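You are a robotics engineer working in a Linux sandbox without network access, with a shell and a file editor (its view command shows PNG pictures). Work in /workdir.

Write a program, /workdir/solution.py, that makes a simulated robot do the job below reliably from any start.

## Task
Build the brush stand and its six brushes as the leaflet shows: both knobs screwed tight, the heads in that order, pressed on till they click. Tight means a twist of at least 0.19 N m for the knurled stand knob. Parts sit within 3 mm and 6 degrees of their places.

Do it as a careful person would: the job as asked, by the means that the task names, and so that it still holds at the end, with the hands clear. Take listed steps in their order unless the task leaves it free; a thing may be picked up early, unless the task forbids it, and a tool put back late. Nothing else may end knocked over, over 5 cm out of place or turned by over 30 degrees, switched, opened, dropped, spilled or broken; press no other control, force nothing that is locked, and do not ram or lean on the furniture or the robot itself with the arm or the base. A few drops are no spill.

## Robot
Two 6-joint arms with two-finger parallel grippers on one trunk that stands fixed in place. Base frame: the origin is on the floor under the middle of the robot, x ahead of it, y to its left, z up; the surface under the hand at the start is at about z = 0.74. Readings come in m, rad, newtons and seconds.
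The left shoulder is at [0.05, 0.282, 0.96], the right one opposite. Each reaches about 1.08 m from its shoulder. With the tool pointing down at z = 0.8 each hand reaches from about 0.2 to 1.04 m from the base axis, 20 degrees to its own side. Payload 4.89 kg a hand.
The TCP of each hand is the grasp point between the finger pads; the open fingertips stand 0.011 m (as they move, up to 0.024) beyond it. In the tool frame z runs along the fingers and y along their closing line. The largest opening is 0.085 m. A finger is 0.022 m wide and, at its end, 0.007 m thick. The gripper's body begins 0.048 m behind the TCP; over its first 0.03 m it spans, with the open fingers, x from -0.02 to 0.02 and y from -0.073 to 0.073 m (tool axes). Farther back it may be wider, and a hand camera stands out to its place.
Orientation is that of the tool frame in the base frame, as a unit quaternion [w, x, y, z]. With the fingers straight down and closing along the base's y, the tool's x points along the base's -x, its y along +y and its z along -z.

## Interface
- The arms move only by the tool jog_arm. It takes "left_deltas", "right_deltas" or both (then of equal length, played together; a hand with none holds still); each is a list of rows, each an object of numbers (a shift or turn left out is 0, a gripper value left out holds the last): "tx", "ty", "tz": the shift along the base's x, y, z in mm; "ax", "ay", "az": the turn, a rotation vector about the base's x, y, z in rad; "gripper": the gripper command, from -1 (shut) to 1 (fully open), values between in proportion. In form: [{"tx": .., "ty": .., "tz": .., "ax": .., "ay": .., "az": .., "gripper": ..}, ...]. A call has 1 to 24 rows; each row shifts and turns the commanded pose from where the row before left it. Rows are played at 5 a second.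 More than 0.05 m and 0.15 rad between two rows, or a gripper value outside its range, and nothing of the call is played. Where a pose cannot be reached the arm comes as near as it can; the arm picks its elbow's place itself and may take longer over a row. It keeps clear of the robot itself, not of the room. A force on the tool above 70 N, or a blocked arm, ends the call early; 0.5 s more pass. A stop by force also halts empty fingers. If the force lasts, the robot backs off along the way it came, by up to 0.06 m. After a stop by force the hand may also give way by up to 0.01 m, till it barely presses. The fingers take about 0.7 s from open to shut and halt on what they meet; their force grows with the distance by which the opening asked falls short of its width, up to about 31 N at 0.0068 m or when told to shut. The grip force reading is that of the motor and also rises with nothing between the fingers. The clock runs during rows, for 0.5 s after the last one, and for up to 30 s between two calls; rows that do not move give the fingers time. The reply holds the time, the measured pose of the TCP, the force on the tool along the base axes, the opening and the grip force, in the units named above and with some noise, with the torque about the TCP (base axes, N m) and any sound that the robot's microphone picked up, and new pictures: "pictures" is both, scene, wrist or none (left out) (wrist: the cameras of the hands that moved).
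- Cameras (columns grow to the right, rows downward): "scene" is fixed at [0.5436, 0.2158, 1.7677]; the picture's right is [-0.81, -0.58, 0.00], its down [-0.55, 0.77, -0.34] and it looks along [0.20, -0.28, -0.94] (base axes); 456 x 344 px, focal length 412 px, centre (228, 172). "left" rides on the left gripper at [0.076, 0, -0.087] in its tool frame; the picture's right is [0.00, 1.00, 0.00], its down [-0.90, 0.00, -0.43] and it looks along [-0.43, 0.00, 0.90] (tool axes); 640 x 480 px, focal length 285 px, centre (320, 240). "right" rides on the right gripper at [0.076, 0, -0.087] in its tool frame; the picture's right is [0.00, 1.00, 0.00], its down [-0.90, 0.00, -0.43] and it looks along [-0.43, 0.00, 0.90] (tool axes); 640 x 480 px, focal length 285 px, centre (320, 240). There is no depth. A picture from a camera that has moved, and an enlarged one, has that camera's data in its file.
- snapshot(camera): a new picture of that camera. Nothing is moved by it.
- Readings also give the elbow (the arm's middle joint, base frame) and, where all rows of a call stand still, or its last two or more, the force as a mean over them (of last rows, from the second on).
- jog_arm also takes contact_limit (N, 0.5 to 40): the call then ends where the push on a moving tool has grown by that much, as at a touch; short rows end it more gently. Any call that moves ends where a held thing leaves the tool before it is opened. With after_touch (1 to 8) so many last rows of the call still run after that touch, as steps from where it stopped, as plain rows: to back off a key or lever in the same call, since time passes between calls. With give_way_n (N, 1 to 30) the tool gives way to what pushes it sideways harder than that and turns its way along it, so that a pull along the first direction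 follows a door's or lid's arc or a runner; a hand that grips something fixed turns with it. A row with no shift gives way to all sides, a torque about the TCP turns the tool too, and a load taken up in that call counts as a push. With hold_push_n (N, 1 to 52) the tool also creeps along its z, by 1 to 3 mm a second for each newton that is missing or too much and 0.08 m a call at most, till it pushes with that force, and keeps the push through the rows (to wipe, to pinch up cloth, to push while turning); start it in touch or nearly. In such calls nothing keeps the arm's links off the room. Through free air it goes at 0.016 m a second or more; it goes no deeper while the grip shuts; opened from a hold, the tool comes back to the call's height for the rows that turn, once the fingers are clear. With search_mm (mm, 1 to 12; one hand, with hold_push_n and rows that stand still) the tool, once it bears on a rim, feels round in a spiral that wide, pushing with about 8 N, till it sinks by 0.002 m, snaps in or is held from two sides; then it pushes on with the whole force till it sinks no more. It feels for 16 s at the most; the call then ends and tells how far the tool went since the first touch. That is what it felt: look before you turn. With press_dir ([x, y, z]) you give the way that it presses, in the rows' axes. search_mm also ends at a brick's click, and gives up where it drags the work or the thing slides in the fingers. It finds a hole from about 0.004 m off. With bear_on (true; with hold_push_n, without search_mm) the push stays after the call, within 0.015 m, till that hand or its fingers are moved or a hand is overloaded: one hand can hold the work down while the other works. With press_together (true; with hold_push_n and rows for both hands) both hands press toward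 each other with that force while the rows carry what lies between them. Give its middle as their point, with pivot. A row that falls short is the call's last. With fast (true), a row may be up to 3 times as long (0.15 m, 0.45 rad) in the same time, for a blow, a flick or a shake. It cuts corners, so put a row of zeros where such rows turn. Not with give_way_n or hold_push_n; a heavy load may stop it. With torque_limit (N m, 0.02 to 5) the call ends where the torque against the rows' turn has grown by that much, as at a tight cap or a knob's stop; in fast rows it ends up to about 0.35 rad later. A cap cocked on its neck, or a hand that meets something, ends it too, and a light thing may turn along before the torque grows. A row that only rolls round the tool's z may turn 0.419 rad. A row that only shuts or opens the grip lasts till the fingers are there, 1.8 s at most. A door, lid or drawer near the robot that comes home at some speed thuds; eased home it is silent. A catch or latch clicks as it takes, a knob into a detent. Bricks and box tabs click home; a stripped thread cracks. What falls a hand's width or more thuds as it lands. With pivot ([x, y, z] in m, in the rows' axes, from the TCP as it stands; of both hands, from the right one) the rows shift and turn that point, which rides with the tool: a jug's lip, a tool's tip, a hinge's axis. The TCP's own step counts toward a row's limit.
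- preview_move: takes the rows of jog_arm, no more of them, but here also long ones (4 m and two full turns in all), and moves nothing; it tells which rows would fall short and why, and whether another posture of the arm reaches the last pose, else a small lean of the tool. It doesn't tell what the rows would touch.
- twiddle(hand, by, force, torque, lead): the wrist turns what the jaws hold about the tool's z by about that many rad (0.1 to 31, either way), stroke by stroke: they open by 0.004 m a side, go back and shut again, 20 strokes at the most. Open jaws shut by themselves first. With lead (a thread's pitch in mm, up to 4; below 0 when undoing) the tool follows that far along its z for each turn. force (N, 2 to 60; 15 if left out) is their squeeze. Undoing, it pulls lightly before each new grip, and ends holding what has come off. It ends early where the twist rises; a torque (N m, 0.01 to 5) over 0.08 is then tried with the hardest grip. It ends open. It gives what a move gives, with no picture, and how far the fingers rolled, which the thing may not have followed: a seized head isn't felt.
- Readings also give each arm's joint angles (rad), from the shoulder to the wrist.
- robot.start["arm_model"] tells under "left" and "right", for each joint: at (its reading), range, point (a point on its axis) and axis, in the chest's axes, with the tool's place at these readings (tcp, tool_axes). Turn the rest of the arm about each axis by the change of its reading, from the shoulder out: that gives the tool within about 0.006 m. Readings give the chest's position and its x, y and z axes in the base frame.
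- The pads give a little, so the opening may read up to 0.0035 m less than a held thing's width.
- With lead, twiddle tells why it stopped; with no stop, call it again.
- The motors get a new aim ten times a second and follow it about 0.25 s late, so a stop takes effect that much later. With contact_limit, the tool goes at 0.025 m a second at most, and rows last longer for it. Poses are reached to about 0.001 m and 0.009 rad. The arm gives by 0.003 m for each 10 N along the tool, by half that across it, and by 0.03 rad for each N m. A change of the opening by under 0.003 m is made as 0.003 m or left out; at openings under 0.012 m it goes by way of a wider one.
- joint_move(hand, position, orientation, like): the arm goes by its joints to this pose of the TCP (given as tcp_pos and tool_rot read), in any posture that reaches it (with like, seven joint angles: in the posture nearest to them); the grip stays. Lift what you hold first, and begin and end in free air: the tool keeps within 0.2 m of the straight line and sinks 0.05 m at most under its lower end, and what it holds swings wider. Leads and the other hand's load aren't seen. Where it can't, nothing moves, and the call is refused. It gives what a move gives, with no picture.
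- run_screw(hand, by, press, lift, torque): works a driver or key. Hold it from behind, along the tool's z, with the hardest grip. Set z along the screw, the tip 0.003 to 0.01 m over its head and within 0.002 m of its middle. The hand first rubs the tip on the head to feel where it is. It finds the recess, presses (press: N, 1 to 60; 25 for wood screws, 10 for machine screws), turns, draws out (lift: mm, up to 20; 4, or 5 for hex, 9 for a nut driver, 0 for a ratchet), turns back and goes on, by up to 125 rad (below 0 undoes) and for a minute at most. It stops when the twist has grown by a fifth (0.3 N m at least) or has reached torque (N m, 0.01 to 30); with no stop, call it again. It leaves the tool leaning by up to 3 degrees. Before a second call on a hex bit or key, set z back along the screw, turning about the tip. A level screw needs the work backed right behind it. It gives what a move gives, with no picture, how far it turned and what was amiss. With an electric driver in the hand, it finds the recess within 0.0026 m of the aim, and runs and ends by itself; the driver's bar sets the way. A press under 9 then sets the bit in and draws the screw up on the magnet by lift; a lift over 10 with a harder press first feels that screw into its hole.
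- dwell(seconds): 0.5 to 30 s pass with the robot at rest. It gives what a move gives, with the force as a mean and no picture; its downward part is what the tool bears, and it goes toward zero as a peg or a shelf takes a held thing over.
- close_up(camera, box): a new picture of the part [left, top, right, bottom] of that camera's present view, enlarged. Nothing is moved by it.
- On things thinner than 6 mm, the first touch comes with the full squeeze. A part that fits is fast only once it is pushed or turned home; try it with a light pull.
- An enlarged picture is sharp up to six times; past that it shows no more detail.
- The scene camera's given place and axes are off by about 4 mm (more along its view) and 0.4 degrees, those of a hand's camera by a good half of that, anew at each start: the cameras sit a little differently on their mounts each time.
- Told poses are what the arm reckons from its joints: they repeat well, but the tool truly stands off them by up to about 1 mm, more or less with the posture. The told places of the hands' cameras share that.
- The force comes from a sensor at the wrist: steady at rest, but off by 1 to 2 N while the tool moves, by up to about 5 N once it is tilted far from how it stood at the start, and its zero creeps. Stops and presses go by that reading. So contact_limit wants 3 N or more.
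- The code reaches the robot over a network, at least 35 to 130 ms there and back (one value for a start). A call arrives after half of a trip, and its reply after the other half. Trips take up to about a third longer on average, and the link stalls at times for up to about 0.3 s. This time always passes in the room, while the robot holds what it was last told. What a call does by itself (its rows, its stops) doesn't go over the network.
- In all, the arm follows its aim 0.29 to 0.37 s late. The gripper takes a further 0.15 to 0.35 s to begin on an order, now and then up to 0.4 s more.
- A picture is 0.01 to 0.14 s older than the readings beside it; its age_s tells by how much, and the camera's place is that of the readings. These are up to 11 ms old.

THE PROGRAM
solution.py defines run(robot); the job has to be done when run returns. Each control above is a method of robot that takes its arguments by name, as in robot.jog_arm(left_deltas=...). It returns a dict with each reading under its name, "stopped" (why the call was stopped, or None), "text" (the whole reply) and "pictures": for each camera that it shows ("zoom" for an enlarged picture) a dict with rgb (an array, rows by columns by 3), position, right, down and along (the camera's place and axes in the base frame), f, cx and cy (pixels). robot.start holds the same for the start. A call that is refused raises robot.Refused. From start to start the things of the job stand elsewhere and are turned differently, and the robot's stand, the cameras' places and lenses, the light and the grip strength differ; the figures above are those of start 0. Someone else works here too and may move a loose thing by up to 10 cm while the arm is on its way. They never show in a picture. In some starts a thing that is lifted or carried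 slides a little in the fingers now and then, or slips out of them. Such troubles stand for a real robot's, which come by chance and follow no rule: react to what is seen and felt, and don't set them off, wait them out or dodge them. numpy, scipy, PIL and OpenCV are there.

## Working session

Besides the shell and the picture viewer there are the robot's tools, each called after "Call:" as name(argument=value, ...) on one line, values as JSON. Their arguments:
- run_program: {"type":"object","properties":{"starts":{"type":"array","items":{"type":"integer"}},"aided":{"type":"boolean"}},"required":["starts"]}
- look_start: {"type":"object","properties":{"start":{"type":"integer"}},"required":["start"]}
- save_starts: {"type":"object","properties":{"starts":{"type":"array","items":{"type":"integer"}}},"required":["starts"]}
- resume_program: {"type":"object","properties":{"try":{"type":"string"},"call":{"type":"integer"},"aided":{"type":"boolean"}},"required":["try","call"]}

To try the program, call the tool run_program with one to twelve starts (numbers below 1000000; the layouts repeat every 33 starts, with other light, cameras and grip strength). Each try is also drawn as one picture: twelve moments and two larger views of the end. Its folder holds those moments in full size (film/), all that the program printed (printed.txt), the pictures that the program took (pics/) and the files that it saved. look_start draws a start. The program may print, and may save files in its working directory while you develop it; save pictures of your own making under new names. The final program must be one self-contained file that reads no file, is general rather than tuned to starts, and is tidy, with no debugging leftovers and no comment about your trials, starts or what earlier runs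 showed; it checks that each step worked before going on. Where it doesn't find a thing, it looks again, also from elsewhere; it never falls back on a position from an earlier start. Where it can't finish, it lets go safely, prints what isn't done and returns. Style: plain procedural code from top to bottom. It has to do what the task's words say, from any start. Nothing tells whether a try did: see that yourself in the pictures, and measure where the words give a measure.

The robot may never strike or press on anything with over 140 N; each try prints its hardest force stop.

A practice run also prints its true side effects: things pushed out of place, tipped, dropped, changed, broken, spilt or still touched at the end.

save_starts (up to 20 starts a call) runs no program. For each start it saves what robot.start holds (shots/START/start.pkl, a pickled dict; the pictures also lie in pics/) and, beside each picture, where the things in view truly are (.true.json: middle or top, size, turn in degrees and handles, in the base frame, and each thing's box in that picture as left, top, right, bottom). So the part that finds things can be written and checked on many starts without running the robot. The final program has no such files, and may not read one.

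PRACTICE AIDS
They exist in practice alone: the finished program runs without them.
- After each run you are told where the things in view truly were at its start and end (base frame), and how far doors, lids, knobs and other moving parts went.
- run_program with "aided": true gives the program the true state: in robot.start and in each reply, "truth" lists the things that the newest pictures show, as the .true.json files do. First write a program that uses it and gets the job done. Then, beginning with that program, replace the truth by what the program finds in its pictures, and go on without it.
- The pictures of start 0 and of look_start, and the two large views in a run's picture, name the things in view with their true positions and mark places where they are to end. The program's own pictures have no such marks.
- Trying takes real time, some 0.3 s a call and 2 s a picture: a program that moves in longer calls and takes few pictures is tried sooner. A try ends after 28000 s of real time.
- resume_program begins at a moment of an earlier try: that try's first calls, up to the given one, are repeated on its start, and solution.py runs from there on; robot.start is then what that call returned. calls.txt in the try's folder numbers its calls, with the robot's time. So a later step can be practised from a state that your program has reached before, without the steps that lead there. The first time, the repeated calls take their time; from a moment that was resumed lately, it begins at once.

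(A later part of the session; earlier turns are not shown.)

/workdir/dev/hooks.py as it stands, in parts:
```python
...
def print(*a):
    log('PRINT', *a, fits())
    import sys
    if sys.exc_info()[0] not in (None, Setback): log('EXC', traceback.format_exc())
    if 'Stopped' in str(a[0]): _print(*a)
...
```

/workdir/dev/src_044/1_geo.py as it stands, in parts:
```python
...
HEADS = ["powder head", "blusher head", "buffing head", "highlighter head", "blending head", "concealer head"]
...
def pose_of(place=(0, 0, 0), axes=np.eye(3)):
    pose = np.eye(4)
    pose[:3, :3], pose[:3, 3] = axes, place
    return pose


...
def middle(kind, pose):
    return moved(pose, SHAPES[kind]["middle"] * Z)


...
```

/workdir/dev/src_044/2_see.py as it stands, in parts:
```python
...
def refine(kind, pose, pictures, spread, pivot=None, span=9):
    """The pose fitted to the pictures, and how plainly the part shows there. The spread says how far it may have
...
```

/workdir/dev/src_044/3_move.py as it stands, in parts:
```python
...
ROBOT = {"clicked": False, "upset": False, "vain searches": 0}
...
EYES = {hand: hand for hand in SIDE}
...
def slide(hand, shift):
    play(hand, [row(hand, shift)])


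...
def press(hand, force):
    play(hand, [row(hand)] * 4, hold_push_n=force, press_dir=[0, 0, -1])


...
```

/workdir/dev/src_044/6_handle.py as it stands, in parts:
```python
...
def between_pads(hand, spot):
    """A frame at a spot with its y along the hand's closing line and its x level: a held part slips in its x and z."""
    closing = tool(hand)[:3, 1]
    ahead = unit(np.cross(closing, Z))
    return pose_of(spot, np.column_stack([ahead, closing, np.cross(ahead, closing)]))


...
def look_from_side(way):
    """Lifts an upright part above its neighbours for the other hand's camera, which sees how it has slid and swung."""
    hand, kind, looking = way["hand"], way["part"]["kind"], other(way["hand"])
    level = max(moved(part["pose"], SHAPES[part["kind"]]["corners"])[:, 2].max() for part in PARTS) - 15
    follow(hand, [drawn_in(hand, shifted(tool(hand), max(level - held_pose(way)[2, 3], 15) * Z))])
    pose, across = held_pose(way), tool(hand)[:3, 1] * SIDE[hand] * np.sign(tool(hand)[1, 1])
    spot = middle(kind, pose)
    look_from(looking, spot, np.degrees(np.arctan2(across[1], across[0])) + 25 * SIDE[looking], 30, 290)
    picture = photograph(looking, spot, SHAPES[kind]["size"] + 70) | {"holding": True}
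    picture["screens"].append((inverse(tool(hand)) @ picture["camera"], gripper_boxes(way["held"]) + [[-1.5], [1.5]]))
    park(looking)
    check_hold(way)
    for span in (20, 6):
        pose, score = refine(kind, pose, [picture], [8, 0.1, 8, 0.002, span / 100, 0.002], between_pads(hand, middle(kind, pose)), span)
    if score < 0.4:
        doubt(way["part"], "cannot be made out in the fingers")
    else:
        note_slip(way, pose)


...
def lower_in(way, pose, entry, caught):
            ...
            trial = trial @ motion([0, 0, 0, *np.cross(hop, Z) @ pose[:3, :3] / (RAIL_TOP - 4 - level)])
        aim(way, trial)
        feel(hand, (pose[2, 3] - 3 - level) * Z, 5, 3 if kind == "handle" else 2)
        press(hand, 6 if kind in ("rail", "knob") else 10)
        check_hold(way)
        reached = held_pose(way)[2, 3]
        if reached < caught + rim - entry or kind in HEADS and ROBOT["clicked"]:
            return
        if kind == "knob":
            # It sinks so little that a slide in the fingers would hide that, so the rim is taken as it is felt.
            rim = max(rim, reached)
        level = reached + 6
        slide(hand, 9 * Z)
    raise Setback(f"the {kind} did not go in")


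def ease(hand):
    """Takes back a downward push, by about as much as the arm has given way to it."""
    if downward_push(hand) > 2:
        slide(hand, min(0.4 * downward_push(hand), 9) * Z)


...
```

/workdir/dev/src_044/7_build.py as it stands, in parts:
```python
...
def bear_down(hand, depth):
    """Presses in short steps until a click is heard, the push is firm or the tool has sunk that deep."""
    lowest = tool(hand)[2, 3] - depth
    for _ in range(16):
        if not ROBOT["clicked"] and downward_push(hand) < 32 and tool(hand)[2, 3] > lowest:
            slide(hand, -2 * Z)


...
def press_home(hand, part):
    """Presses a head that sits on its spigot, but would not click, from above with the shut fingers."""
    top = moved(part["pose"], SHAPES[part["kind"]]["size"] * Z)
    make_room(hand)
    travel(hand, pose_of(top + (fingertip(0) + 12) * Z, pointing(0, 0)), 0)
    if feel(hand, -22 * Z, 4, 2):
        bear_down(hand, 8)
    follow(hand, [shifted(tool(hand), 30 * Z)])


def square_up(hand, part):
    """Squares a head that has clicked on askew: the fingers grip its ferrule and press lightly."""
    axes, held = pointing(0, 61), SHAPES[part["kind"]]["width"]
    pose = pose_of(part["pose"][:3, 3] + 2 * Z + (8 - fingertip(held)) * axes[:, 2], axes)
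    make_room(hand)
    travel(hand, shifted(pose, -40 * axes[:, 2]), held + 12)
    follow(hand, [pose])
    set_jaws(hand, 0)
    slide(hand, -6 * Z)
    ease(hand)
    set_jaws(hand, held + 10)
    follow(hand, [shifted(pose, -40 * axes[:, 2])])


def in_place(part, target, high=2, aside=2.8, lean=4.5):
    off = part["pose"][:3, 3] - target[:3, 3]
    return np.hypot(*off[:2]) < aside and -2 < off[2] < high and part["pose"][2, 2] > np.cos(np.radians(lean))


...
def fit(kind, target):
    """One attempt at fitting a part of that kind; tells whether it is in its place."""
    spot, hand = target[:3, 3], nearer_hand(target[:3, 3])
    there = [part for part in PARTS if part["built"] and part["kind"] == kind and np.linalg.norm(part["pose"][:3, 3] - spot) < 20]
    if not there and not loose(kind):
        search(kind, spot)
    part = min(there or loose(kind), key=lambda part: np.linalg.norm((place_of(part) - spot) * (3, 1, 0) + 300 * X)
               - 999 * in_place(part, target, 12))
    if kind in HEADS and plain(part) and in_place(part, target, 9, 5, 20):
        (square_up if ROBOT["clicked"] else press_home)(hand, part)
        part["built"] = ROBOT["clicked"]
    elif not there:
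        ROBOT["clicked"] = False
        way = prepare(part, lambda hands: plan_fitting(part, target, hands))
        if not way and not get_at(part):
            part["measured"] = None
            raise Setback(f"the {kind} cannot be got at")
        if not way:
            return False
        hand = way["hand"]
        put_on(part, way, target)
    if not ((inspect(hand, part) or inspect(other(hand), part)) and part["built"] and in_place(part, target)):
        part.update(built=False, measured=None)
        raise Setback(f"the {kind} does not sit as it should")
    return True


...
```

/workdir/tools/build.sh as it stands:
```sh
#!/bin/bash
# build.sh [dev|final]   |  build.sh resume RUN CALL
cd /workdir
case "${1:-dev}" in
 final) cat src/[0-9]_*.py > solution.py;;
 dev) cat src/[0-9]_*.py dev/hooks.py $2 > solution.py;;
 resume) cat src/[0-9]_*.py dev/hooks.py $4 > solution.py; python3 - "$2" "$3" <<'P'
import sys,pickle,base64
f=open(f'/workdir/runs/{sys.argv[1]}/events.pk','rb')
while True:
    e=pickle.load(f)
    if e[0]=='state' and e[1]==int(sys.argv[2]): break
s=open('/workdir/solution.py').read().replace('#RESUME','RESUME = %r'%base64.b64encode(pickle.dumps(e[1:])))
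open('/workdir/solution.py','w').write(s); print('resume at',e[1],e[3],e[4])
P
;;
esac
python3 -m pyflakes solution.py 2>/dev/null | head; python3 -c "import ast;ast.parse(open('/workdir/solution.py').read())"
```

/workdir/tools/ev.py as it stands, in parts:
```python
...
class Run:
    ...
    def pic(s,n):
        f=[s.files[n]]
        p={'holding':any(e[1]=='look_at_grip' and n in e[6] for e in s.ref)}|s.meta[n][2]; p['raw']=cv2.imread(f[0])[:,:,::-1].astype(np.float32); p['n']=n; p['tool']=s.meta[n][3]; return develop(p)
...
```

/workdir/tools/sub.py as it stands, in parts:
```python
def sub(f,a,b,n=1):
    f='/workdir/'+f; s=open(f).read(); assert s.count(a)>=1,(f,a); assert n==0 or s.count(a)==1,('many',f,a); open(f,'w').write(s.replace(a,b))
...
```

```bash
cd /workdir; cat > /tmp/e.py <<'E'
exec(open('/workdir/tools/sub.py').read())
sub('src/6_handle.py','''    for span in (20, 6):
        pose, score = refine(kind, pose, [picture], [8, 0.1, 8, 0.002, span / 100, 0.002], between_pads(hand, middle(kind, pose)), span)
''','''    # A handle's foot does not show against the rail, so its height is left to the holding hand's camera.
    drop = 0.1 if kind == "handle" and EYES[hand] == hand else 8
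    for span in (20, 6):
        spread = [8, 0.1, drop, 0.002, span / 100, 0.002]
        pose, score = refine(kind, pose, [picture], spread, between_pads(hand, middle(kind, pose)), span)
''')
sub('src/6_handle.py','''        if kind == "knob":
            # It sinks so little''','''        if kind in HEADS + ["knob"]:
            # It sinks so little''')
sub('src/7_build.py','''        (square_up if ROBOT["clicked"] else press_home)(hand, part)
''','''        (press_home if in_place(part, target, 9, 5, 4) and not ROBOT["clicked"] else square_up)(hand, part)
''')
sub('src/7_build.py','''    """Squares a head that has clicked on askew: the fingers grip its ferrule and press lightly."""''','''    """Squares a head that sits askew on its spigot: the fingers grip its ferrule and press."""''')
sub('src/7_build.py','''    slide(hand, -6 * Z)
    ease(hand)
''','''    slide(hand, -6 * Z)
    bear_down(hand, 6)
    ease(hand)
''')
sub('src/7_build.py','''"""Presses a head that sits on its spigot, but would not click, from above with the shut fingers."""''','''"""Presses a head that sits straight on its spigot, but would not click, from above with the shut fingers."""''')
E
python3 /tmp/e.py
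cat > /tmp/a.py <<'E'
exec(open('/workdir/tools/ev.py').read().split("if __name__")[0])
import glob
for d in sorted(glob.glob('/workdir/runs/044_*')):
    r=Run(d.split('/')[-1]); L=[e for e in r.ref if e[1]=='look_from_side' and e[2]=='handle']; out=[]
    for a,b in zip(L[::2],L[1::2]):
        p=r.pic(a[6][0]); p['holding']=True
        # holder's pose unknown offline: screen left out
        pose=a[3]; piv=a[8][0]
        for span in (20,6):
            pose,s=refine('handle',pose,[p],[8,.1,.1,.002,span/100,.002],pose_of(middle('handle',pose),piv[:3,:3]),span)
        out.append(f"{(b[4]-a[3])[[0,2],3].round(1)}>{(pose-a[3])[[0,2],3].round(1)}")
    print(r.run,' '.join(out))
E
python3 /tmp/a.py
```

```text
044_start1 [-1.7  2.3]>[-1.8  0. ] [-0.1  0.6]>[-0.1  0.1] [-4.9  0.1]>[-4.9  0. ]
044_start357 [-0.8 -0.3]>[-1. -0.] [-0.9  0.3]>[-0.9  0. ] [-0.8  0.4]>[-0.9  0. ] [-0.6  1.6]>[-0.9  0. ] [-0.2  0.1]>[-0.1  0. ] [ 0.1 -0.9]>[ 0.  -0.1]
044_start361 [-0.6  0.6]>[-0.4  0. ] [-0.4  1.1]>[-0.3  0.1] [-0.5 -0.2]>[-0.7 -0. ] [-0.1  0.8]>[-0.   0.1] [-0.4  0.5]>[-0.3  0. ] [-0.2  1.9]>[-0.   0.1]
044_start37 [ 0.5 -0.4]>[ 0.4 -0. ] [-0.1  1. ]>[-0.1  0.1] [0.5 4.1]>[-0.6 -0. ] [ 0.1 -1.9]>[-0.1 -0.1] [ 0.1 -0.4]>[-0.1 -0. ] [-1.   0.5]>[-1.  0.] [-0.5 -1.1]>[-0.6 -0.1] [-0.2 -0.1]>[-0.1 -0. ]
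044_start402 [-0.3  0.4]>[-0.4  0. ] [-0.4  7.5]>[-1.2  0. ] [-1.6 -0.1]>[ 0.7 -0. ] [1.4 0.3]>[1.3 0.7] [0.4 5.8]>[-0.1  0. ] [-0.3 -0.9]>[-0.6 -0. ] [-0.3  5.5]>[-1.  0.] [ 0.  -1.3]>[-0.4 -0.1] [-1.   0.2]>[-1. -0.] [0.3 1.1]>[0.2 0.1] [-1.8  0.5]>[-2.1  0.1] [0.8 0.4]>[0.9 0. ] [0.6 0.2]>[0.8 0. ]
044_start405 [ 0.5 -0. ]>[ 0.5 -0. ] [ 0.3 -1.3]>[ 0.  -0.1] [-0.1  0.1]>[-0.2  0. ] [ 0.3 -0.4]>[ 0.  -0.1] [-4.  2.]>[-4.   0.1] [-0.1  0. ]>[-0.  0.]
044_start416 [-1.2 -0.3]>[-1.4 -0. ] [-0.4  0.7]>[-0.3  0.1] [-0.1  0.5]>[-0.1  0. ] [0.4 0.1]>[ 0.3 -0. ] [ 0.  -0.9]>[-0.1 -0.1] [ 0.3 -0.3]>[ 0.3 -0. ]
044_start46 
```

```bash
cd /workdir; tools/build.sh dev; cp solution.py dev/solution_045.py
```

```text
(no output)
```

Call:
run_program(starts=[660,662,663,665,667,668,670,674,675,679,681,684])

```text
start 660: the program ran to its end; ended at 1537 s after 705 calls; force stops 0; side effects: none; picture: runs/045_start660/film.png
truly, at the start (base frame, m): brush rail middle [0.921, 0.0, 0.772], turned -90.0 degrees; square stand post middle [0.886, -0.252, 0.794], turned -90.0 degrees; square stand post middle [0.886, -0.308, 0.794], turned -90.0 degrees; brush handle middle [0.766, 0.31, 0.81], turned -90.0 degrees; brush handle middle [0.766, 0.25, 0.81], turned -90.0 degrees; brush handle middle [0.826, 0.31, 0.81], turned -90.0 degrees; brush handle middle [0.826, 0.25, 0.81], turned -90.0 degrees; brush handle middle [0.886, 0.31, 0.81], turned -90.0 degrees; brush handle middle [0.886, 0.25, 0.81], turned -90.0 degrees; knurled stand knob middle [0.749, -0.308, 0.767], turned 102.0 degrees; knurled stand knob middle [0.97, -0.335, 0.749], turned 121.0 degrees; powder brush head middle [0.713, 0.287, 0.773], turned -80.0 degrees; blusher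 brush head middle [0.734, 0.145, 0.77], turned 151.0 degrees; buffing brush head middle [0.642, -0.073, 0.77], turned 103.0 degrees; highlighter brush head middle [0.635, 0.06, 0.769], turned 14.0 degrees; blending brush head middle [0.639, -0.184, 0.766], turned 72.0 degrees
truly, at the end (base frame, m): brush rail middle [0.817, 0.0, 0.827], turned -90.0 degrees; square stand post middle [0.816, -0.155, 0.804], turned -92.0 degrees; brush handle middle [0.816, -0.066, 0.82], turned -115.0 degrees; brush handle middle [0.816, -0.11, 0.82], turned -111.0 degrees; brush handle middle [0.816, 0.022, 0.82], turned -89.0 degrees; brush handle middle [0.816, -0.022, 0.82], turned -84.0 degrees; brush handle middle [0.816, 0.11, 0.82], turned -96.0 degrees; brush handle middle [0.816, 0.066, 0.82], turned -95.0 degrees; knurled stand knob middle [0.816, -0.155, 0.84], turned 87.0 degrees; knurled stand knob middle [0.816, 0.155, 0.84], turned 102.0 degrees; powder brush head middle [0.817, 0.11, 0.898], turned 167.0 degrees; blusher brush head middle [0.816, 0.066, 0.895], turned 164.0 degrees; buffing brush head middle [0.817, 0.022, 0.889], turned 164.0 degrees; highlighter brush head middle [0.816, -0.022, 0.897], turned 151.0 degrees; blending brush head middle [0.815, -0.066, 0.89], turned 170.0 degrees; concealer brush head middle [0.816, -0.109, 0.886], turned 169.0 degrees

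start 662: the program ran to its end; ended at 1732 s after 820 calls; force stops 0; side effects: none; picture: runs/045_start662/film.png
truly, at the start (base frame, m): brush rail middle [0.921, 0.1, 0.772], turned -90.0 degrees; square stand post middle [0.886, -0.152, 0.794], turned -90.0 degrees; square stand post middle [0.886, -0.208, 0.794], turned -90.0 degrees; brush handle middle [0.766, 0.41, 0.81], turned -90.0 degrees; brush handle middle [0.766, 0.35, 0.81], turned -90.0 degrees; brush handle middle [0.826, 0.41, 0.81], turned -90.0 degrees; brush handle middle [0.826, 0.35, 0.81], turned -90.0 degrees; brush handle middle [0.886, 0.41, 0.81], turned -90.0 degrees; brush handle middle [0.886, 0.35, 0.81], turned -90.0 degrees; knurled stand knob middle [0.764, -0.166, 0.767], turned -46.0 degrees; knurled stand knob middle [0.738, 0.057, 0.767], turned 150.0 degrees; powder brush head middle [0.688, -0.227, 0.773], turned -99.0 degrees; blusher brush head middle [0.983, 0.442, 0.752], turned -1.0 degrees; buffing brush head middle [0.788, -0.314, 0.752], turned 146.0 degrees; highlighter brush head middle [0.752, 0.124, 0.769], turned -35.0 degrees; blending brush head middle [0.689, -0.112, 0.766], turned 35.0 degrees
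truly, at the end (base frame, m): brush rail middle [0.816, 0.099, 0.827], turned -90.0 degrees; square stand post middle [0.816, 0.255, 0.804], turned -93.0 degrees; square stand post middle [0.816, -0.055, 0.804], turned -93.0 degrees; brush handle middle [0.816, 0.034, 0.82], turned -133.0 degrees; brush handle middle [0.816, -0.01, 0.82], turned -125.0 degrees; brush handle middle [0.816, 0.122, 0.82], turned -89.0 degrees; brush handle middle [0.816, 0.078, 0.82], turned -92.0 degrees; brush handle middle [0.816, 0.21, 0.82], turned -95.0 degrees; brush handle middle [0.816, 0.166, 0.82], turned -91.0 degrees; knurled stand knob middle [0.816, 0.255, 0.84], turned -62.0 degrees; knurled stand knob middle [0.816, -0.055, 0.84], turned 130.0 degrees; powder brush head middle [0.816, 0.21, 0.898], turned -161.0 degrees; blusher brush head middle [0.816, 0.166, 0.895], turned 100.0 degrees; buffing brush head middle [0.816, 0.122, 0.889], turned -142.0 degrees; highlighter brush head middle [0.816, 0.078, 0.897], turned -163.0 degrees; blending brush head middle [0.816, 0.034, 0.89], turned -149.0 degrees

start 663: the program ran to its end; ended at 1683 s after 755 calls; force stops 0; side effects: none; picture: runs/045_start663/film.png
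truly, at the start (base frame, m): brush rail middle [0.921, 0.0, 0.772], turned -90.0 degrees; square stand post middle [0.886, -0.252, 0.794], turned -90.0 degrees; square stand post middle [0.886, -0.308, 0.794], turned -90.0 degrees; brush handle middle [0.766, 0.31, 0.81], turned -90.0 degrees; brush handle middle [0.766, 0.25, 0.81], turned -90.0 degrees; brush handle middle [0.826, 0.31, 0.81], turned -90.0 degrees; brush handle middle [0.826, 0.25, 0.81], turned -90.0 degrees; brush handle middle [0.886, 0.31, 0.81], turned -90.0 degrees; brush handle middle [0.886, 0.25, 0.81], turned -90.0 degrees; knurled stand knob middle [0.706, -0.327, 0.767], turned -176.0 degrees; knurled stand knob middle [0.868, -0.205, 0.767], turned 21.0 degrees; powder brush head middle [0.692, -0.002, 0.772], turned -109.0 degrees; blusher brush head middle [0.726, 0.189, 0.77], turned 155.0 degrees; buffing brush head middle [0.775, -0.223, 0.769], turned -25.0 degrees; highlighter brush head middle [0.663, 0.283, 0.769], turned -9.0 degrees; blending brush head middle [0.93, -0.342, 0.766], turned -30.0 degrees
truly, at the end (base frame, m): brush rail middle [0.816, 0.0, 0.827], turned -90.0 degrees; square stand post middle [0.816, -0.155, 0.804], turned -93.0 degrees; brush handle middle [0.816, -0.066, 0.82], turned -114.0 degrees; brush handle middle [0.816, -0.11, 0.82], turned -102.0 degrees; brush handle middle [0.816, 0.022, 0.82], turned -88.0 degrees; brush handle middle [0.816, -0.022, 0.82], turned -91.0 degrees; brush handle middle [0.816, 0.11, 0.82], turned -87.0 degrees; brush handle middle [0.816, 0.066, 0.82], turned -86.0 degrees; knurled stand knob middle [0.816, -0.155, 0.84], turned 161.0 degrees; knurled stand knob middle [0.816, 0.155, 0.84], turned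 -124.0 degrees; powder brush head middle [0.816, 0.11, 0.898], turned 169.0 degrees; blusher brush head middle [0.816, 0.066, 0.895], turned 175.0 degrees; buffing brush head middle [0.816, 0.022, 0.888], turned -173.0 degrees; highlighter brush head middle [0.816, -0.022, 0.896], turned 159.0 degrees; blending brush head middle [0.816, -0.066, 0.889], turned -168.0 degrees; concealer brush head middle [0.816, -0.111, 0.886], turned -168.0 degrees

start 665: the program ran to its end; ended at 1800 s after 841 calls; force stops 0; side effects: none; picture: runs/045_start665/film.png
truly, at the start (base frame, m): brush rail middle [0.921, 0.1, 0.772], turned -90.0 degrees; square stand post middle [0.886, -0.152, 0.794], turned -90.0 degrees; square stand post middle [0.886, -0.208, 0.794], turned -90.0 degrees; brush handle middle [0.766, 0.41, 0.81], turned -90.0 degrees; brush handle middle [0.766, 0.35, 0.81], turned -90.0 degrees; brush handle middle [0.826, 0.41, 0.81], turned -90.0 degrees; brush handle middle [0.826, 0.35, 0.81], turned -90.0 degrees; brush handle middle [0.886, 0.41, 0.81], turned -90.0 degrees; brush handle middle [0.886, 0.35, 0.81], turned -90.0 degrees; knurled stand knob middle [0.699, -0.251, 0.767], turned 142.0 degrees; knurled stand knob middle [0.994, -0.195, 0.749], turned -121.0 degrees; powder brush head middle [0.594, 0.161, 0.76], turned 149.0 degrees; blusher brush head middle [0.706, 0.135, 0.77], turned -176.0 degrees; buffing brush head middle [0.699, 0.086, 0.769], turned 60.0 degrees; highlighter brush head middle [0.644, -0.161, 0.769], turned 163.0 degrees; blending brush head middle [0.732, -0.069, 0.766], turned -14.0 degrees
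truly, at the end (base frame, m): brush rail middle [0.816, 0.099, 0.827], turned -90.0 degrees; square stand post middle [0.816, -0.055, 0.804], turned -92.0 degrees; brush handle middle [0.816, 0.034, 0.82], turned -125.0 degrees; brush handle middle [0.816, -0.01, 0.82], turned -122.0 degrees; brush handle middle [0.816, 0.122, 0.82], turned -92.0 degrees; brush handle middle [0.816, 0.078, 0.82], turned -90.0 degrees; brush handle middle [0.816, 0.21, 0.82], turned -84.0 degrees; brush handle middle [0.816, 0.166, 0.82], turned -94.0 degrees; knurled stand knob middle [0.816, -0.055, 0.84], turned 113.0 degrees; knurled stand knob middle [0.816, 0.255, 0.84], turned 151.0 degrees; powder brush head middle [0.816, 0.21, 0.898], turned -89.0 degrees; blusher brush head middle [0.816, 0.166, 0.894], turned -175.0 degrees; buffing brush head middle [0.816, 0.122, 0.889], turned -137.0 degrees; highlighter brush head middle [0.816, 0.078, 0.896], turned -159.0 degrees; blending brush head middle [0.815, 0.034, 0.89], turned 168.0 degrees; concealer brush head middle [0.816, -0.011, 0.886], turned -170.0 degrees

start 667: the program ran to its end; ended at 1731 s after 808 calls; force stops 0; side effects: none; picture: runs/045_start667/film.png
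truly, at the start (base frame, m): brush rail middle [0.921, 0.05, 0.772], turned -90.0 degrees; square stand post middle [0.886, -0.202, 0.794], turned -90.0 degrees; square stand post middle [0.886, -0.258, 0.794], turned -90.0 degrees; brush handle middle [0.766, 0.36, 0.81], turned -90.0 degrees; brush handle middle [0.766, 0.3, 0.81], turned -90.0 degrees; brush handle middle [0.826, 0.36, 0.81], turned -90.0 degrees; brush handle middle [0.826, 0.3, 0.81], turned -90.0 degrees; brush handle middle [0.886, 0.36, 0.81], turned -90.0 degrees; brush handle middle [0.886, 0.3, 0.81], turned -90.0 degrees; knurled stand knob middle [0.964, -0.332, 0.753], turned -142.0 degrees; knurled stand knob middle [0.663, -0.24, 0.767], turned 75.0 degrees; powder brush head middle [0.643, 0.154, 0.772], turned -160.0 degrees; blusher brush head middle [0.745, 0.045, 0.77], turned -66.0 degrees; buffing brush head middle [0.848, -0.212, 0.77], turned 60.0 degrees; highlighter brush head middle [0.671, 0.344, 0.769], turned 25.0 degrees; blending brush head middle [0.676, 0.069, 0.766], turned 17.0 degrees
truly, at the end (base frame, m): brush rail middle [0.817, 0.05, 0.827], turned -90.0 degrees; square stand post middle [0.816, -0.105, 0.804], turned -92.0 degrees; brush handle middle [0.816, -0.016, 0.82], turned -122.0 degrees; brush handle middle [0.816, -0.06, 0.82], turned -115.0 degrees; brush handle middle [0.816, 0.072, 0.82], turned -88.0 degrees; brush handle middle [0.816, 0.028, 0.82], turned -94.0 degrees; brush handle middle [0.816, 0.16, 0.82], turned -91.0 degrees; brush handle middle [0.816, 0.116, 0.82], turned -93.0 degrees; knurled stand knob middle [0.816, 0.205, 0.84], turned -89.0 degrees; knurled stand knob middle [0.816, -0.105, 0.84], turned 59.0 degrees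; powder brush head middle [0.816, 0.16, 0.898], turned -174.0 degrees; blusher brush head middle [0.816, 0.116, 0.895], turned -160.0 degrees; buffing brush head middle [0.817, 0.072, 0.889], turned 172.0 degrees; highlighter brush head middle [0.815, 0.028, 0.897], turned -163.0 degrees; blending brush head middle [0.816, -0.016, 0.89], turned -164.0 degrees; concealer brush head middle [0.815, -0.061, 0.886], turned -174.0 degrees

start 668: the program ran to its end; ended at 1718 s after 797 calls; force stops 0; side effects: none; picture: runs/045_start668/film.png
truly, at the start (base frame, m): brush rail middle [0.921, 0.0, 0.772], turned -90.0 degrees; square stand post middle [0.886, -0.252, 0.794], turned -90.0 degrees; square stand post middle [0.886, -0.308, 0.794], turned -90.0 degrees; brush handle middle [0.766, 0.31, 0.81], turned -90.0 degrees; brush handle middle [0.766, 0.25, 0.81], turned -90.0 degrees; brush handle middle [0.826, 0.31, 0.81], turned -90.0 degrees; brush handle middle [0.826, 0.25, 0.81], turned -90.0 degrees; brush handle middle [0.886, 0.31, 0.81], turned -90.0 degrees; brush handle middle [0.886, 0.25, 0.81], turned -90.0 degrees; knurled stand knob middle [0.621, -0.061, 0.767], turned -23.0 degrees; knurled stand knob middle [0.901, -0.379, 0.749], turned -164.0 degrees; powder brush head middle [0.715, -0.151, 0.772], turned -42.0 degrees; blusher brush head middle [0.629, 0.24, 0.77], turned -115.0 degrees; buffing brush head middle [0.674, -0.218, 0.769], turned 78.0 degrees; highlighter brush head middle [0.74, -0.275, 0.769], turned -29.0 degrees; blending brush head middle [0.626, 0.099, 0.766], turned 128.0 degrees
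truly, at the end (base frame, m): brush rail middle [0.816, 0.0, 0.827], turned -90.0 degrees; square stand post middle [0.816, 0.155, 0.804], turned -93.0 degrees; square stand post middle [0.816, -0.155, 0.804], turned -92.0 degrees; brush handle middle [0.816, -0.066, 0.82], turned -117.0 degrees; brush handle middle [0.816, -0.11, 0.82], turned -107.0 degrees; brush handle middle [0.816, -0.022, 0.82], turned -89.0 degrees; brush handle middle [0.816, 0.11, 0.82], turned -95.0 degrees; brush handle middle [0.816, 0.066, 0.82], turned -90.0 degrees; knurled stand knob middle [0.816, -0.155, 0.84], turned -38.0 degrees; knurled stand knob middle [0.816, 0.155, 0.84], turned 50.0 degrees; powder brush head middle [0.816, 0.11, 0.898], turned 167.0 degrees; blusher brush head middle [0.816, 0.066, 0.894], turned 164.0 degrees; buffing brush head middle [0.816, 0.022, 0.888], turned 168.0 degrees; highlighter brush head middle [0.816, -0.022, 0.897], turned -163.0 degrees; blending brush head middle [0.816, -0.065, 0.89], turned 169.0 degrees; concealer brush head middle [0.816, -0.11, 0.885], turned -55.0 degrees

start 670: the program ran to its end; ended at 1699 s after 781 calls; force stops 0; side effects: none; picture: runs/045_start670/film.png
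truly, at the start (base frame, m): brush rail middle [0.921, 0.05, 0.772], turned -90.0 degrees; square stand post middle [0.886, -0.202, 0.794], turned -90.0 degrees; square stand post middle [0.886, -0.258, 0.794], turned -90.0 degrees; brush handle middle [0.766, 0.36, 0.81], turned -90.0 degrees; brush handle middle [0.766, 0.3, 0.81], turned -90.0 degrees; brush handle middle [0.826, 0.36, 0.81], turned -90.0 degrees; brush handle middle [0.826, 0.3, 0.81], turned -90.0 degrees; brush handle middle [0.886, 0.36, 0.81], turned -90.0 degrees; brush handle middle [0.886, 0.3, 0.81], turned -90.0 degrees; knurled stand knob middle [0.75, 0.062, 0.767], turned -1.0 degrees; knurled stand knob middle [0.734, -0.158, 0.767], turned -13.0 degrees; powder brush head middle [0.637, 0.295, 0.773], turned -82.0 degrees; blusher brush head middle [0.669, 0.081, 0.77], turned 159.0 degrees; buffing brush head middle [0.641, 0.175, 0.769], turned -18.0 degrees; highlighter brush head middle [0.733, 0.153, 0.769], turned 147.0 degrees; blending brush head middle [0.927, -0.149, 0.766], turned -88.0 degrees
truly, at the end (base frame, m): brush rail middle [0.816, 0.049, 0.827], turned -90.0 degrees; square stand post middle [0.816, 0.205, 0.804], turned -93.0 degrees; square stand post middle [0.816, -0.105, 0.804], turned -92.0 degrees; brush handle middle [0.816, -0.016, 0.82], turned -122.0 degrees; brush handle middle [0.816, -0.06, 0.821], turned -108.0 degrees; brush handle middle [0.816, 0.072, 0.82], turned -90.0 degrees; brush handle middle [0.816, 0.028, 0.82], turned -95.0 degrees; brush handle middle [0.816, 0.16, 0.82], turned -89.0 degrees; brush handle middle [0.816, 0.116, 0.82], turned -93.0 degrees; knurled stand knob middle [0.816, 0.205, 0.84], turned -22.0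 degrees; knurled stand knob middle [0.816, -0.105, 0.84], turned -33.0 degrees; powder brush head middle [0.816, 0.16, 0.898], turned -166.0 degrees; blusher brush head middle [0.816, 0.116, 0.894], turned -142.0 degrees; buffing brush head middle [0.816, 0.072, 0.888], turned 162.0 degrees; highlighter brush head middle [0.816, 0.028, 0.896], turned -127.0 degrees; blending brush head middle [0.815, -0.016, 0.89], turned -175.0 degrees

start 674: the program ran to its end; ended at 1963 s after 841 calls; force stops 0; side effects: none; picture: runs/045_start674/film.png
truly, at the start (base frame, m): brush rail middle [0.921, 0.0, 0.772], turned -90.0 degrees; square stand post middle [0.886, -0.252, 0.794], turned -90.0 degrees; square stand post middle [0.886, -0.308, 0.794], turned -90.0 degrees; brush handle middle [0.766, 0.31, 0.81], turned -90.0 degrees; brush handle middle [0.766, 0.25, 0.81], turned -90.0 degrees; brush handle middle [0.826, 0.31, 0.81], turned -90.0 degrees; brush handle middle [0.826, 0.25, 0.81], turned -90.0 degrees; brush handle middle [0.886, 0.31, 0.81], turned -90.0 degrees; brush handle middle [0.886, 0.25, 0.81], turned -90.0 degrees; knurled stand knob middle [0.816, -0.217, 0.767], turned 103.0 degrees; knurled stand knob middle [0.842, -0.339, 0.767], turned 174.0 degrees; powder brush head middle [0.822, 0.215, 0.772], turned 99.0 degrees; blusher brush head middle [0.625, 0.247, 0.769], turned -96.0 degrees; buffing brush head middle [0.624, 0.132, 0.768], turned 81.0 degrees; highlighter brush head middle [0.704, -0.194, 0.769], turned -65.0 degrees; blending brush head middle [0.734, 0.169, 0.766], turned 103.0 degrees
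truly, at the end (base frame, m): brush rail middle [0.816, 0.0, 0.827], turned -90.0 degrees; square stand post middle [0.816, -0.155, 0.804], turned -92.0 degrees; brush handle middle [0.816, -0.066, 0.82], turned -113.0 degrees; brush handle middle [0.816, -0.11, 0.821], turned -110.0 degrees; brush handle middle [0.816, 0.022, 0.82], turned -91.0 degrees; brush handle middle [0.816, -0.022, 0.82], turned -95.0 degrees; brush handle middle [0.816, 0.11, 0.82], turned -83.0 degrees; brush handle middle [0.816, 0.066, 0.82], turned -99.0 degrees; knurled stand knob middle [0.816, -0.155, 0.84], turned 39.0 degrees; knurled stand knob middle [0.817, 0.155, 0.84], turned 101.0 degrees; powder brush head middle [0.817, 0.11, 0.898], turned 142.0 degrees; blusher brush head middle [0.816, 0.066, 0.894], turned -170.0 degrees; buffing brush head middle [0.816, 0.022, 0.888], turned 166.0 degrees; highlighter brush head middle [0.815, -0.022, 0.897], turned 165.0 degrees; blending brush head middle [0.816, -0.066, 0.89], turned 170.0 degrees; concealer brush head middle [0.816, -0.109, 0.886], turned -10.0 degrees

start 675: the program ran to its end; ended at 1617 s after 757 calls; force stops 0; side effects: none; picture: runs/045_start675/film.png
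truly, at the start (base frame, m): brush rail middle [0.921, -0.1, 0.772], turned -90.0 degrees; square stand post middle [0.886, -0.352, 0.794], turned -90.0 degrees; square stand post middle [0.886, -0.408, 0.794], turned -90.0 degrees; brush handle middle [0.766, 0.21, 0.81], turned -90.0 degrees; brush handle middle [0.766, 0.15, 0.81], turned -90.0 degrees; brush handle middle [0.826, 0.21, 0.81], turned -90.0 degrees; brush handle middle [0.826, 0.15, 0.81], turned -90.0 degrees; brush handle middle [0.886, 0.21, 0.81], turned -90.0 degrees; brush handle middle [0.886, 0.15, 0.81], turned -90.0 degrees; knurled stand knob middle [0.728, -0.082, 0.767], turned -33.0 degrees; knurled stand knob middle [0.753, -0.419, 0.767], turned -134.0 degrees; powder brush head middle [0.744, -0.199, 0.773], turned 51.0 degrees; blusher brush head middle [0.983, 0.181, 0.752], turned -1.0 degrees; buffing brush head middle [0.676, -0.365, 0.769], turned -47.0 degrees; highlighter brush head middle [0.647, 0.093, 0.769], turned 96.0 degrees; blending brush head middle [0.59, -0.17, 0.748], turned -165.0 degrees
truly, at the end (base frame, m): brush rail middle [0.816, -0.1, 0.827], turned -90.0 degrees; square stand post middle [0.816, -0.255, 0.804], turned -92.0 degrees; brush handle middle [0.816, -0.166, 0.82], turned -99.0 degrees; brush handle middle [0.816, -0.21, 0.82], turned -87.0 degrees; brush handle middle [0.816, -0.078, 0.82], turned -89.0 degrees; brush handle middle [0.816, -0.122, 0.82], turned -89.0 degrees; brush handle middle [0.816, 0.01, 0.82], turned -86.0 degrees; brush handle middle [0.816, -0.034, 0.82], turned -93.0 degrees; knurled stand knob middle [0.816, -0.255, 0.84], turned -52.0 degrees; knurled stand knob middle [0.816, 0.055, 0.84], turned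 -153.0 degrees; powder brush head middle [0.816, 0.01, 0.898], turned 74.0 degrees; blusher brush head middle [0.816, -0.034, 0.895], turned 85.0 degrees; buffing brush head middle [0.816, -0.078, 0.888], turned -163.0 degrees; highlighter brush head middle [0.816, -0.122, 0.897], turned -160.0 degrees; blending brush head middle [0.816, -0.166, 0.89], turned -10.0 degrees; concealer brush head middle [0.816, -0.21, 0.886], turned -169.0 degrees

start 679: the program ran to its end; ended at 1769 s after 820 calls; force stops 0; side effects: none; picture: runs/045_start679/film.png
truly, at the start (base frame, m): brush rail middle [0.921, 0.0, 0.772], turned -90.0 degrees; square stand post middle [0.886, -0.252, 0.794], turned -90.0 degrees; square stand post middle [0.886, -0.308, 0.794], turned -90.0 degrees; brush handle middle [0.766, 0.31, 0.81], turned -90.0 degrees; brush handle middle [0.766, 0.25, 0.81], turned -90.0 degrees; brush handle middle [0.826, 0.31, 0.81], turned -90.0 degrees; brush handle middle [0.826, 0.25, 0.81], turned -90.0 degrees; brush handle middle [0.886, 0.31, 0.81], turned -90.0 degrees; brush handle middle [0.886, 0.25, 0.81], turned -90.0 degrees; knurled stand knob middle [0.758, -0.296, 0.767], turned 100.0 degrees; knurled stand knob middle [0.793, -0.352, 0.767], turned -111.0 degrees; powder brush head middle [0.599, -0.138, 0.754], turned -168.0 degrees; blusher brush head middle [0.62, 0.275, 0.769], turned -180.0 degrees; buffing brush head middle [0.692, -0.296, 0.769], turned -9.0 degrees; highlighter brush head middle [0.646, -0.219, 0.769], turned -162.0 degrees; blending brush head middle [0.967, -0.285, 0.748], turned 3.0 degrees
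truly, at the end (base frame, m): brush rail middle [0.816, 0.0, 0.827], turned -90.0 degrees; square stand post middle [0.816, -0.155, 0.804], turned -92.0 degrees; brush handle middle [0.816, -0.066, 0.82], turned -118.0 degrees; brush handle middle [0.816, -0.11, 0.82], turned -102.0 degrees; brush handle middle [0.816, 0.022, 0.82], turned -89.0 degrees; brush handle middle [0.816, -0.022, 0.82], turned -89.0 degrees; brush handle middle [0.816, 0.11, 0.82], turned -86.0 degrees; brush handle middle [0.816, 0.066, 0.82], turned -87.0 degrees; knurled stand knob middle [0.816, -0.155, 0.84], turned 80.0 degrees; knurled stand knob middle [0.816, 0.155, 0.84], turned -158.0 degrees; powder brush head middle [0.816, 0.11, 0.898], turned 54.0 degrees; blusher brush head middle [0.816, 0.066, 0.894], turned -177.0 degrees; buffing brush head middle [0.816, 0.022, 0.888], turned -175.0 degrees; highlighter brush head middle [0.816, -0.022, 0.896], turned -155.0 degrees; blending brush head middle [0.816, -0.066, 0.89], turned -150.0 degrees; concealer brush head middle [0.816, -0.109, 0.886], turned -151.0 degrees

start 681: the program ran to its end; ended at 1730 s after 787 calls; force stops 0; side effects: none; picture: runs/045_start681/film.png
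truly, at the start (base frame, m): brush rail middle [0.921, 0.0, 0.772], turned -90.0 degrees; square stand post middle [0.886, -0.252, 0.794], turned -90.0 degrees; square stand post middle [0.886, -0.308, 0.794], turned -90.0 degrees; brush handle middle [0.766, 0.31, 0.81], turned -90.0 degrees; brush handle middle [0.766, 0.25, 0.81], turned -90.0 degrees; brush handle middle [0.826, 0.31, 0.81], turned -90.0 degrees; brush handle middle [0.826, 0.25, 0.81], turned -90.0 degrees; brush handle middle [0.886, 0.31, 0.81], turned -90.0 degrees; brush handle middle [0.886, 0.25, 0.81], turned -90.0 degrees; knurled stand knob middle [0.952, -0.361, 0.767], turned 82.0 degrees; knurled stand knob middle [0.727, -0.069, 0.767], turned 117.0 degrees; powder brush head middle [0.649, -0.028, 0.773], turned 157.0 degrees; blusher brush head middle [0.743, 0.04, 0.77], turned -1.0 degrees; buffing brush head middle [0.68, 0.045, 0.769], turned 95.0 degrees; highlighter brush head middle [0.621, 0.032, 0.768], turned -24.0 degrees; blending brush head middle [0.893, -0.342, 0.766], turned -73.0 degrees
truly, at the end (base frame, m): brush rail middle [0.816, 0.0, 0.827], turned -90.0 degrees; square stand post middle [0.816, -0.155, 0.804], turned -93.0 degrees; brush handle middle [0.816, -0.066, 0.82], turned -117.0 degrees; brush handle middle [0.816, -0.11, 0.821], turned -102.0 degrees; brush handle middle [0.816, 0.022, 0.82], turned -87.0 degrees; brush handle middle [0.816, -0.022, 0.82], turned -86.0 degrees; brush handle middle [0.816, 0.11, 0.82], turned -89.0 degrees; brush handle middle [0.816, 0.066, 0.82], turned -95.0 degrees; knurled stand knob middle [0.816, 0.155, 0.84], turned 4.0 degrees; knurled stand knob middle [0.816, -0.155, 0.84], turned 94.0 degrees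; powder brush head middle [0.816, 0.11, 0.898], turned -159.0 degrees; blusher brush head middle [0.816, 0.066, 0.894], turned -125.0 degrees; buffing brush head middle [0.816, 0.022, 0.888], turned -165.0 degrees; highlighter brush head middle [0.816, -0.022, 0.897], turned 170.0 degrees; blending brush head middle [0.815, -0.067, 0.89], turned -166.0 degrees; concealer brush head middle [0.817, -0.109, 0.886], turned 125.0 degrees

start 684: the program ran to its end; ended at 1664 s after 799 calls; force stops 0; side effects: none; picture: runs/045_start684/film.png
truly, at the start (base frame, m): brush rail middle [0.921, 0.05, 0.772], turned -90.0 degrees; square stand post middle [0.886, -0.202, 0.794], turned -90.0 degrees; square stand post middle [0.886, -0.258, 0.794], turned -90.0 degrees; brush handle middle [0.766, 0.36, 0.81], turned -90.0 degrees; brush handle middle [0.766, 0.3, 0.81], turned -90.0 degrees; brush handle middle [0.826, 0.36, 0.81], turned -90.0 degrees; brush handle middle [0.826, 0.3, 0.81], turned -90.0 degrees; brush handle middle [0.886, 0.36, 0.81], turned -90.0 degrees; brush handle middle [0.886, 0.3, 0.81], turned -90.0 degrees; knurled stand knob middle [0.769, -0.156, 0.767], turned 175.0 degrees; knurled stand knob middle [0.869, -0.3, 0.767], turned -180.0 degrees; powder brush head middle [0.687, 0.2, 0.773], turned -41.0 degrees; blusher brush head middle [0.644, 0.076, 0.77], turned -112.0 degrees; buffing brush head middle [0.746, -0.278, 0.77], turned 163.0 degrees; highlighter brush head middle [0.795, -0.203, 0.769], turned 109.0 degrees; blending brush head middle [0.623, -0.01, 0.765], turned 139.0 degrees
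truly, at the end (base frame, m): brush rail middle [0.816, 0.05, 0.827], turned -90.0 degrees; square stand post middle [0.816, -0.105, 0.804], turned -93.0 degrees; brush handle middle [0.816, -0.016, 0.82], turned -122.0 degrees; brush handle middle [0.816, -0.06, 0.82], turned -116.0 degrees; brush handle middle [0.816, 0.072, 0.82], turned -94.0 degrees; brush handle middle [0.816, 0.028, 0.82], turned -95.0 degrees; brush handle middle [0.816, 0.16, 0.82], turned -88.0 degrees; brush handle middle [0.816, 0.116, 0.82], turned -87.0 degrees; knurled stand knob middle [0.816, -0.105, 0.84], turned 163.0 degrees; knurled stand knob middle [0.816, 0.205, 0.84], turned 81.0 degrees; powder brush head middle [0.816, 0.16, 0.898], turned 164.0 degrees; blusher brush head middle [0.816, 0.116, 0.894], turned 176.0 degrees; buffing brush head middle [0.816, 0.072, 0.889], turned 169.0 degrees; highlighter brush head middle [0.816, 0.028, 0.896], turned 161.0 degrees; blending brush head middle [0.816, -0.017, 0.89], turned 174.0 degrees; concealer brush head middle [0.815, -0.061, 0.886], turned -139.0 degrees
```

```bash
cd /workdir; python3 tools/sum.py 045 | sed -E 's/ [a-z]+-?[0-9]+@[0-9]+\.( |$)/ /g; s/ [a-z]+-?[0-9]+@[0-9]+\.( |$)/ /g' | cut -c1-330; cat runs/045_start660/printed.txt | head
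```

```text
045_start660 found8  knob-155@188. knob155@234[down knob]/250. h-22@358{side -2.6 -0.0 -0.0 0.0}. h110@447{slid-2.4}{side -4.1 0.0 0.1 0.9}. high-22@591. END 1537s
045_start662 found8  p155@105{side 0.9 -0.0 -0.4 -5.0}. rail0@167{slid-2.1}
   #190 rail does not seem to sit well in fingers [down rail]/195[down rail]/219. knob-155@251{slid-2.}. knob155@300[down knob]/316. h22@452. h110@511{slid-3.9}{side -3.7 -0.0 0.2 2.5}. blus66@580[down blus]/597.. high-22@680<short@693>
   #693 left h was stopped: stopped in row 9 (left h): held thing left t/694
   #707 highlighter head was not where it had been /707. END 1732s
045_start663 found8  knob-155@183. knob155@229{slid-2.4}[down knob]/245. h22@383. powd110@474[down powd]/495. blus66@533[down blus]/548. conc-110@702[down conc]/718. END 1683s
045_start665 found8  p-155@163.. knob-155@238
   #252 right h does not hold knob 0.93[-0.9  0.3  0. ]0.0/254
   #269 knob was not where it had been /269. knob155@315[down knob]/331[down knob]/347. h22@487. blus66@620[down blus]/636. high-22@718.. END 1800s
045_start667 found8 [down conc] p155@119{side 0.9 -0.0 0.8 -6.0}. knob155@259{slid-4.4}[down knob]/275{slid-2.}[down knob]/290
   #301 knob seems to have moved 0.00[-0.  0. -0.]0.0/303
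   #316 knob was not where it had been /316. h-66@393{slid-2.2}{side -2.9 0.0 0.1 2.1}. h110@513. blus66@581
   #592 blusher head does not seem to sit well in fingers [down blus]/599. buff22@637[down buff]/653. END 1730s
045_start668 found8  p155@109{side 0.6 0.0 -1.5 -5.9}. knob155@246[down knob]/258. h22@396. h66@427{slid-4.8}{side -4.8 -0.0 0.0 1.8}. blus66@540{side -0.7 0.0 1.9 2.8}. conc-110@697[down conc]/712<short@728>
   #728 left h was stopped: stopped in row 6 (left h): held thing left t/728
   #758 concealer head was not where it had been /758. END 1718s
045_start670 found8  p155@100{side 0.8 -0.0 1.6 -5.9}. p-155@128...... h-110@318. h66@437. buff22@569. high-22@608[down high]/624. blen-66@662[down blen]/679.. conc-110@726[down conc]/743. END 1699s
045_start674 found8 [push powd@121] rail0@188{slid-0.5}. knob155@266{slid-3.1}[down knob]/281.<notfast@333>
   #339 knob does not sit as it should /339 h22@455. powd110@544[down powd]/559. blus66@598.<notfast@644>
   #651 blusher head does not sit as it should /651[press_home@651] high-22@702.. blen-66@751[down blen]/767. END 1963s
045_start675 found8  p-155@120...... h-110@306. h66@428. powd110@488[down powd]/504. blus66@545[down blus]/562. conc-110@716. END 1617s
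045_start679 found8 [down blen] knob-155@228. knob155@274[down knob]/289{slid-2.3}. h22@429. powd110@521[down powd]/542. buff22@616... blen-66@712{side 0.0 -0.0 -1.4 3.7}. conc-110@746[down conc]/763
   #778 left h was stopped: stopped in row 3 (left h): held thing left t/778. END 1769s
045_start681 found8 [down conc] p155@104{side 1.1 0.0 -0.6 -5.8}. knob155@246[down knob]/261. h22@404. blus66@536[down blus]/558. blen-66@671[down blen]/688. conc-110@722.{side -1.1 0.0 -0.0 3.8}.... END 1730s
045_start684 found8 [down conc] rail0@189.{slid-0.4}. knob-155@230{slid-2.7}[down knob]/251. knob155@298[down knob]/313. h-110@361
   #367 hle seems to have moved 0.87[-3.9 -1.4 -0. ]0.0/369
   #375 hle seems to have moved 0.87[-4.  -1.4 -0. ]0.0/377. h66@505. buff22@649. END 1664s
```

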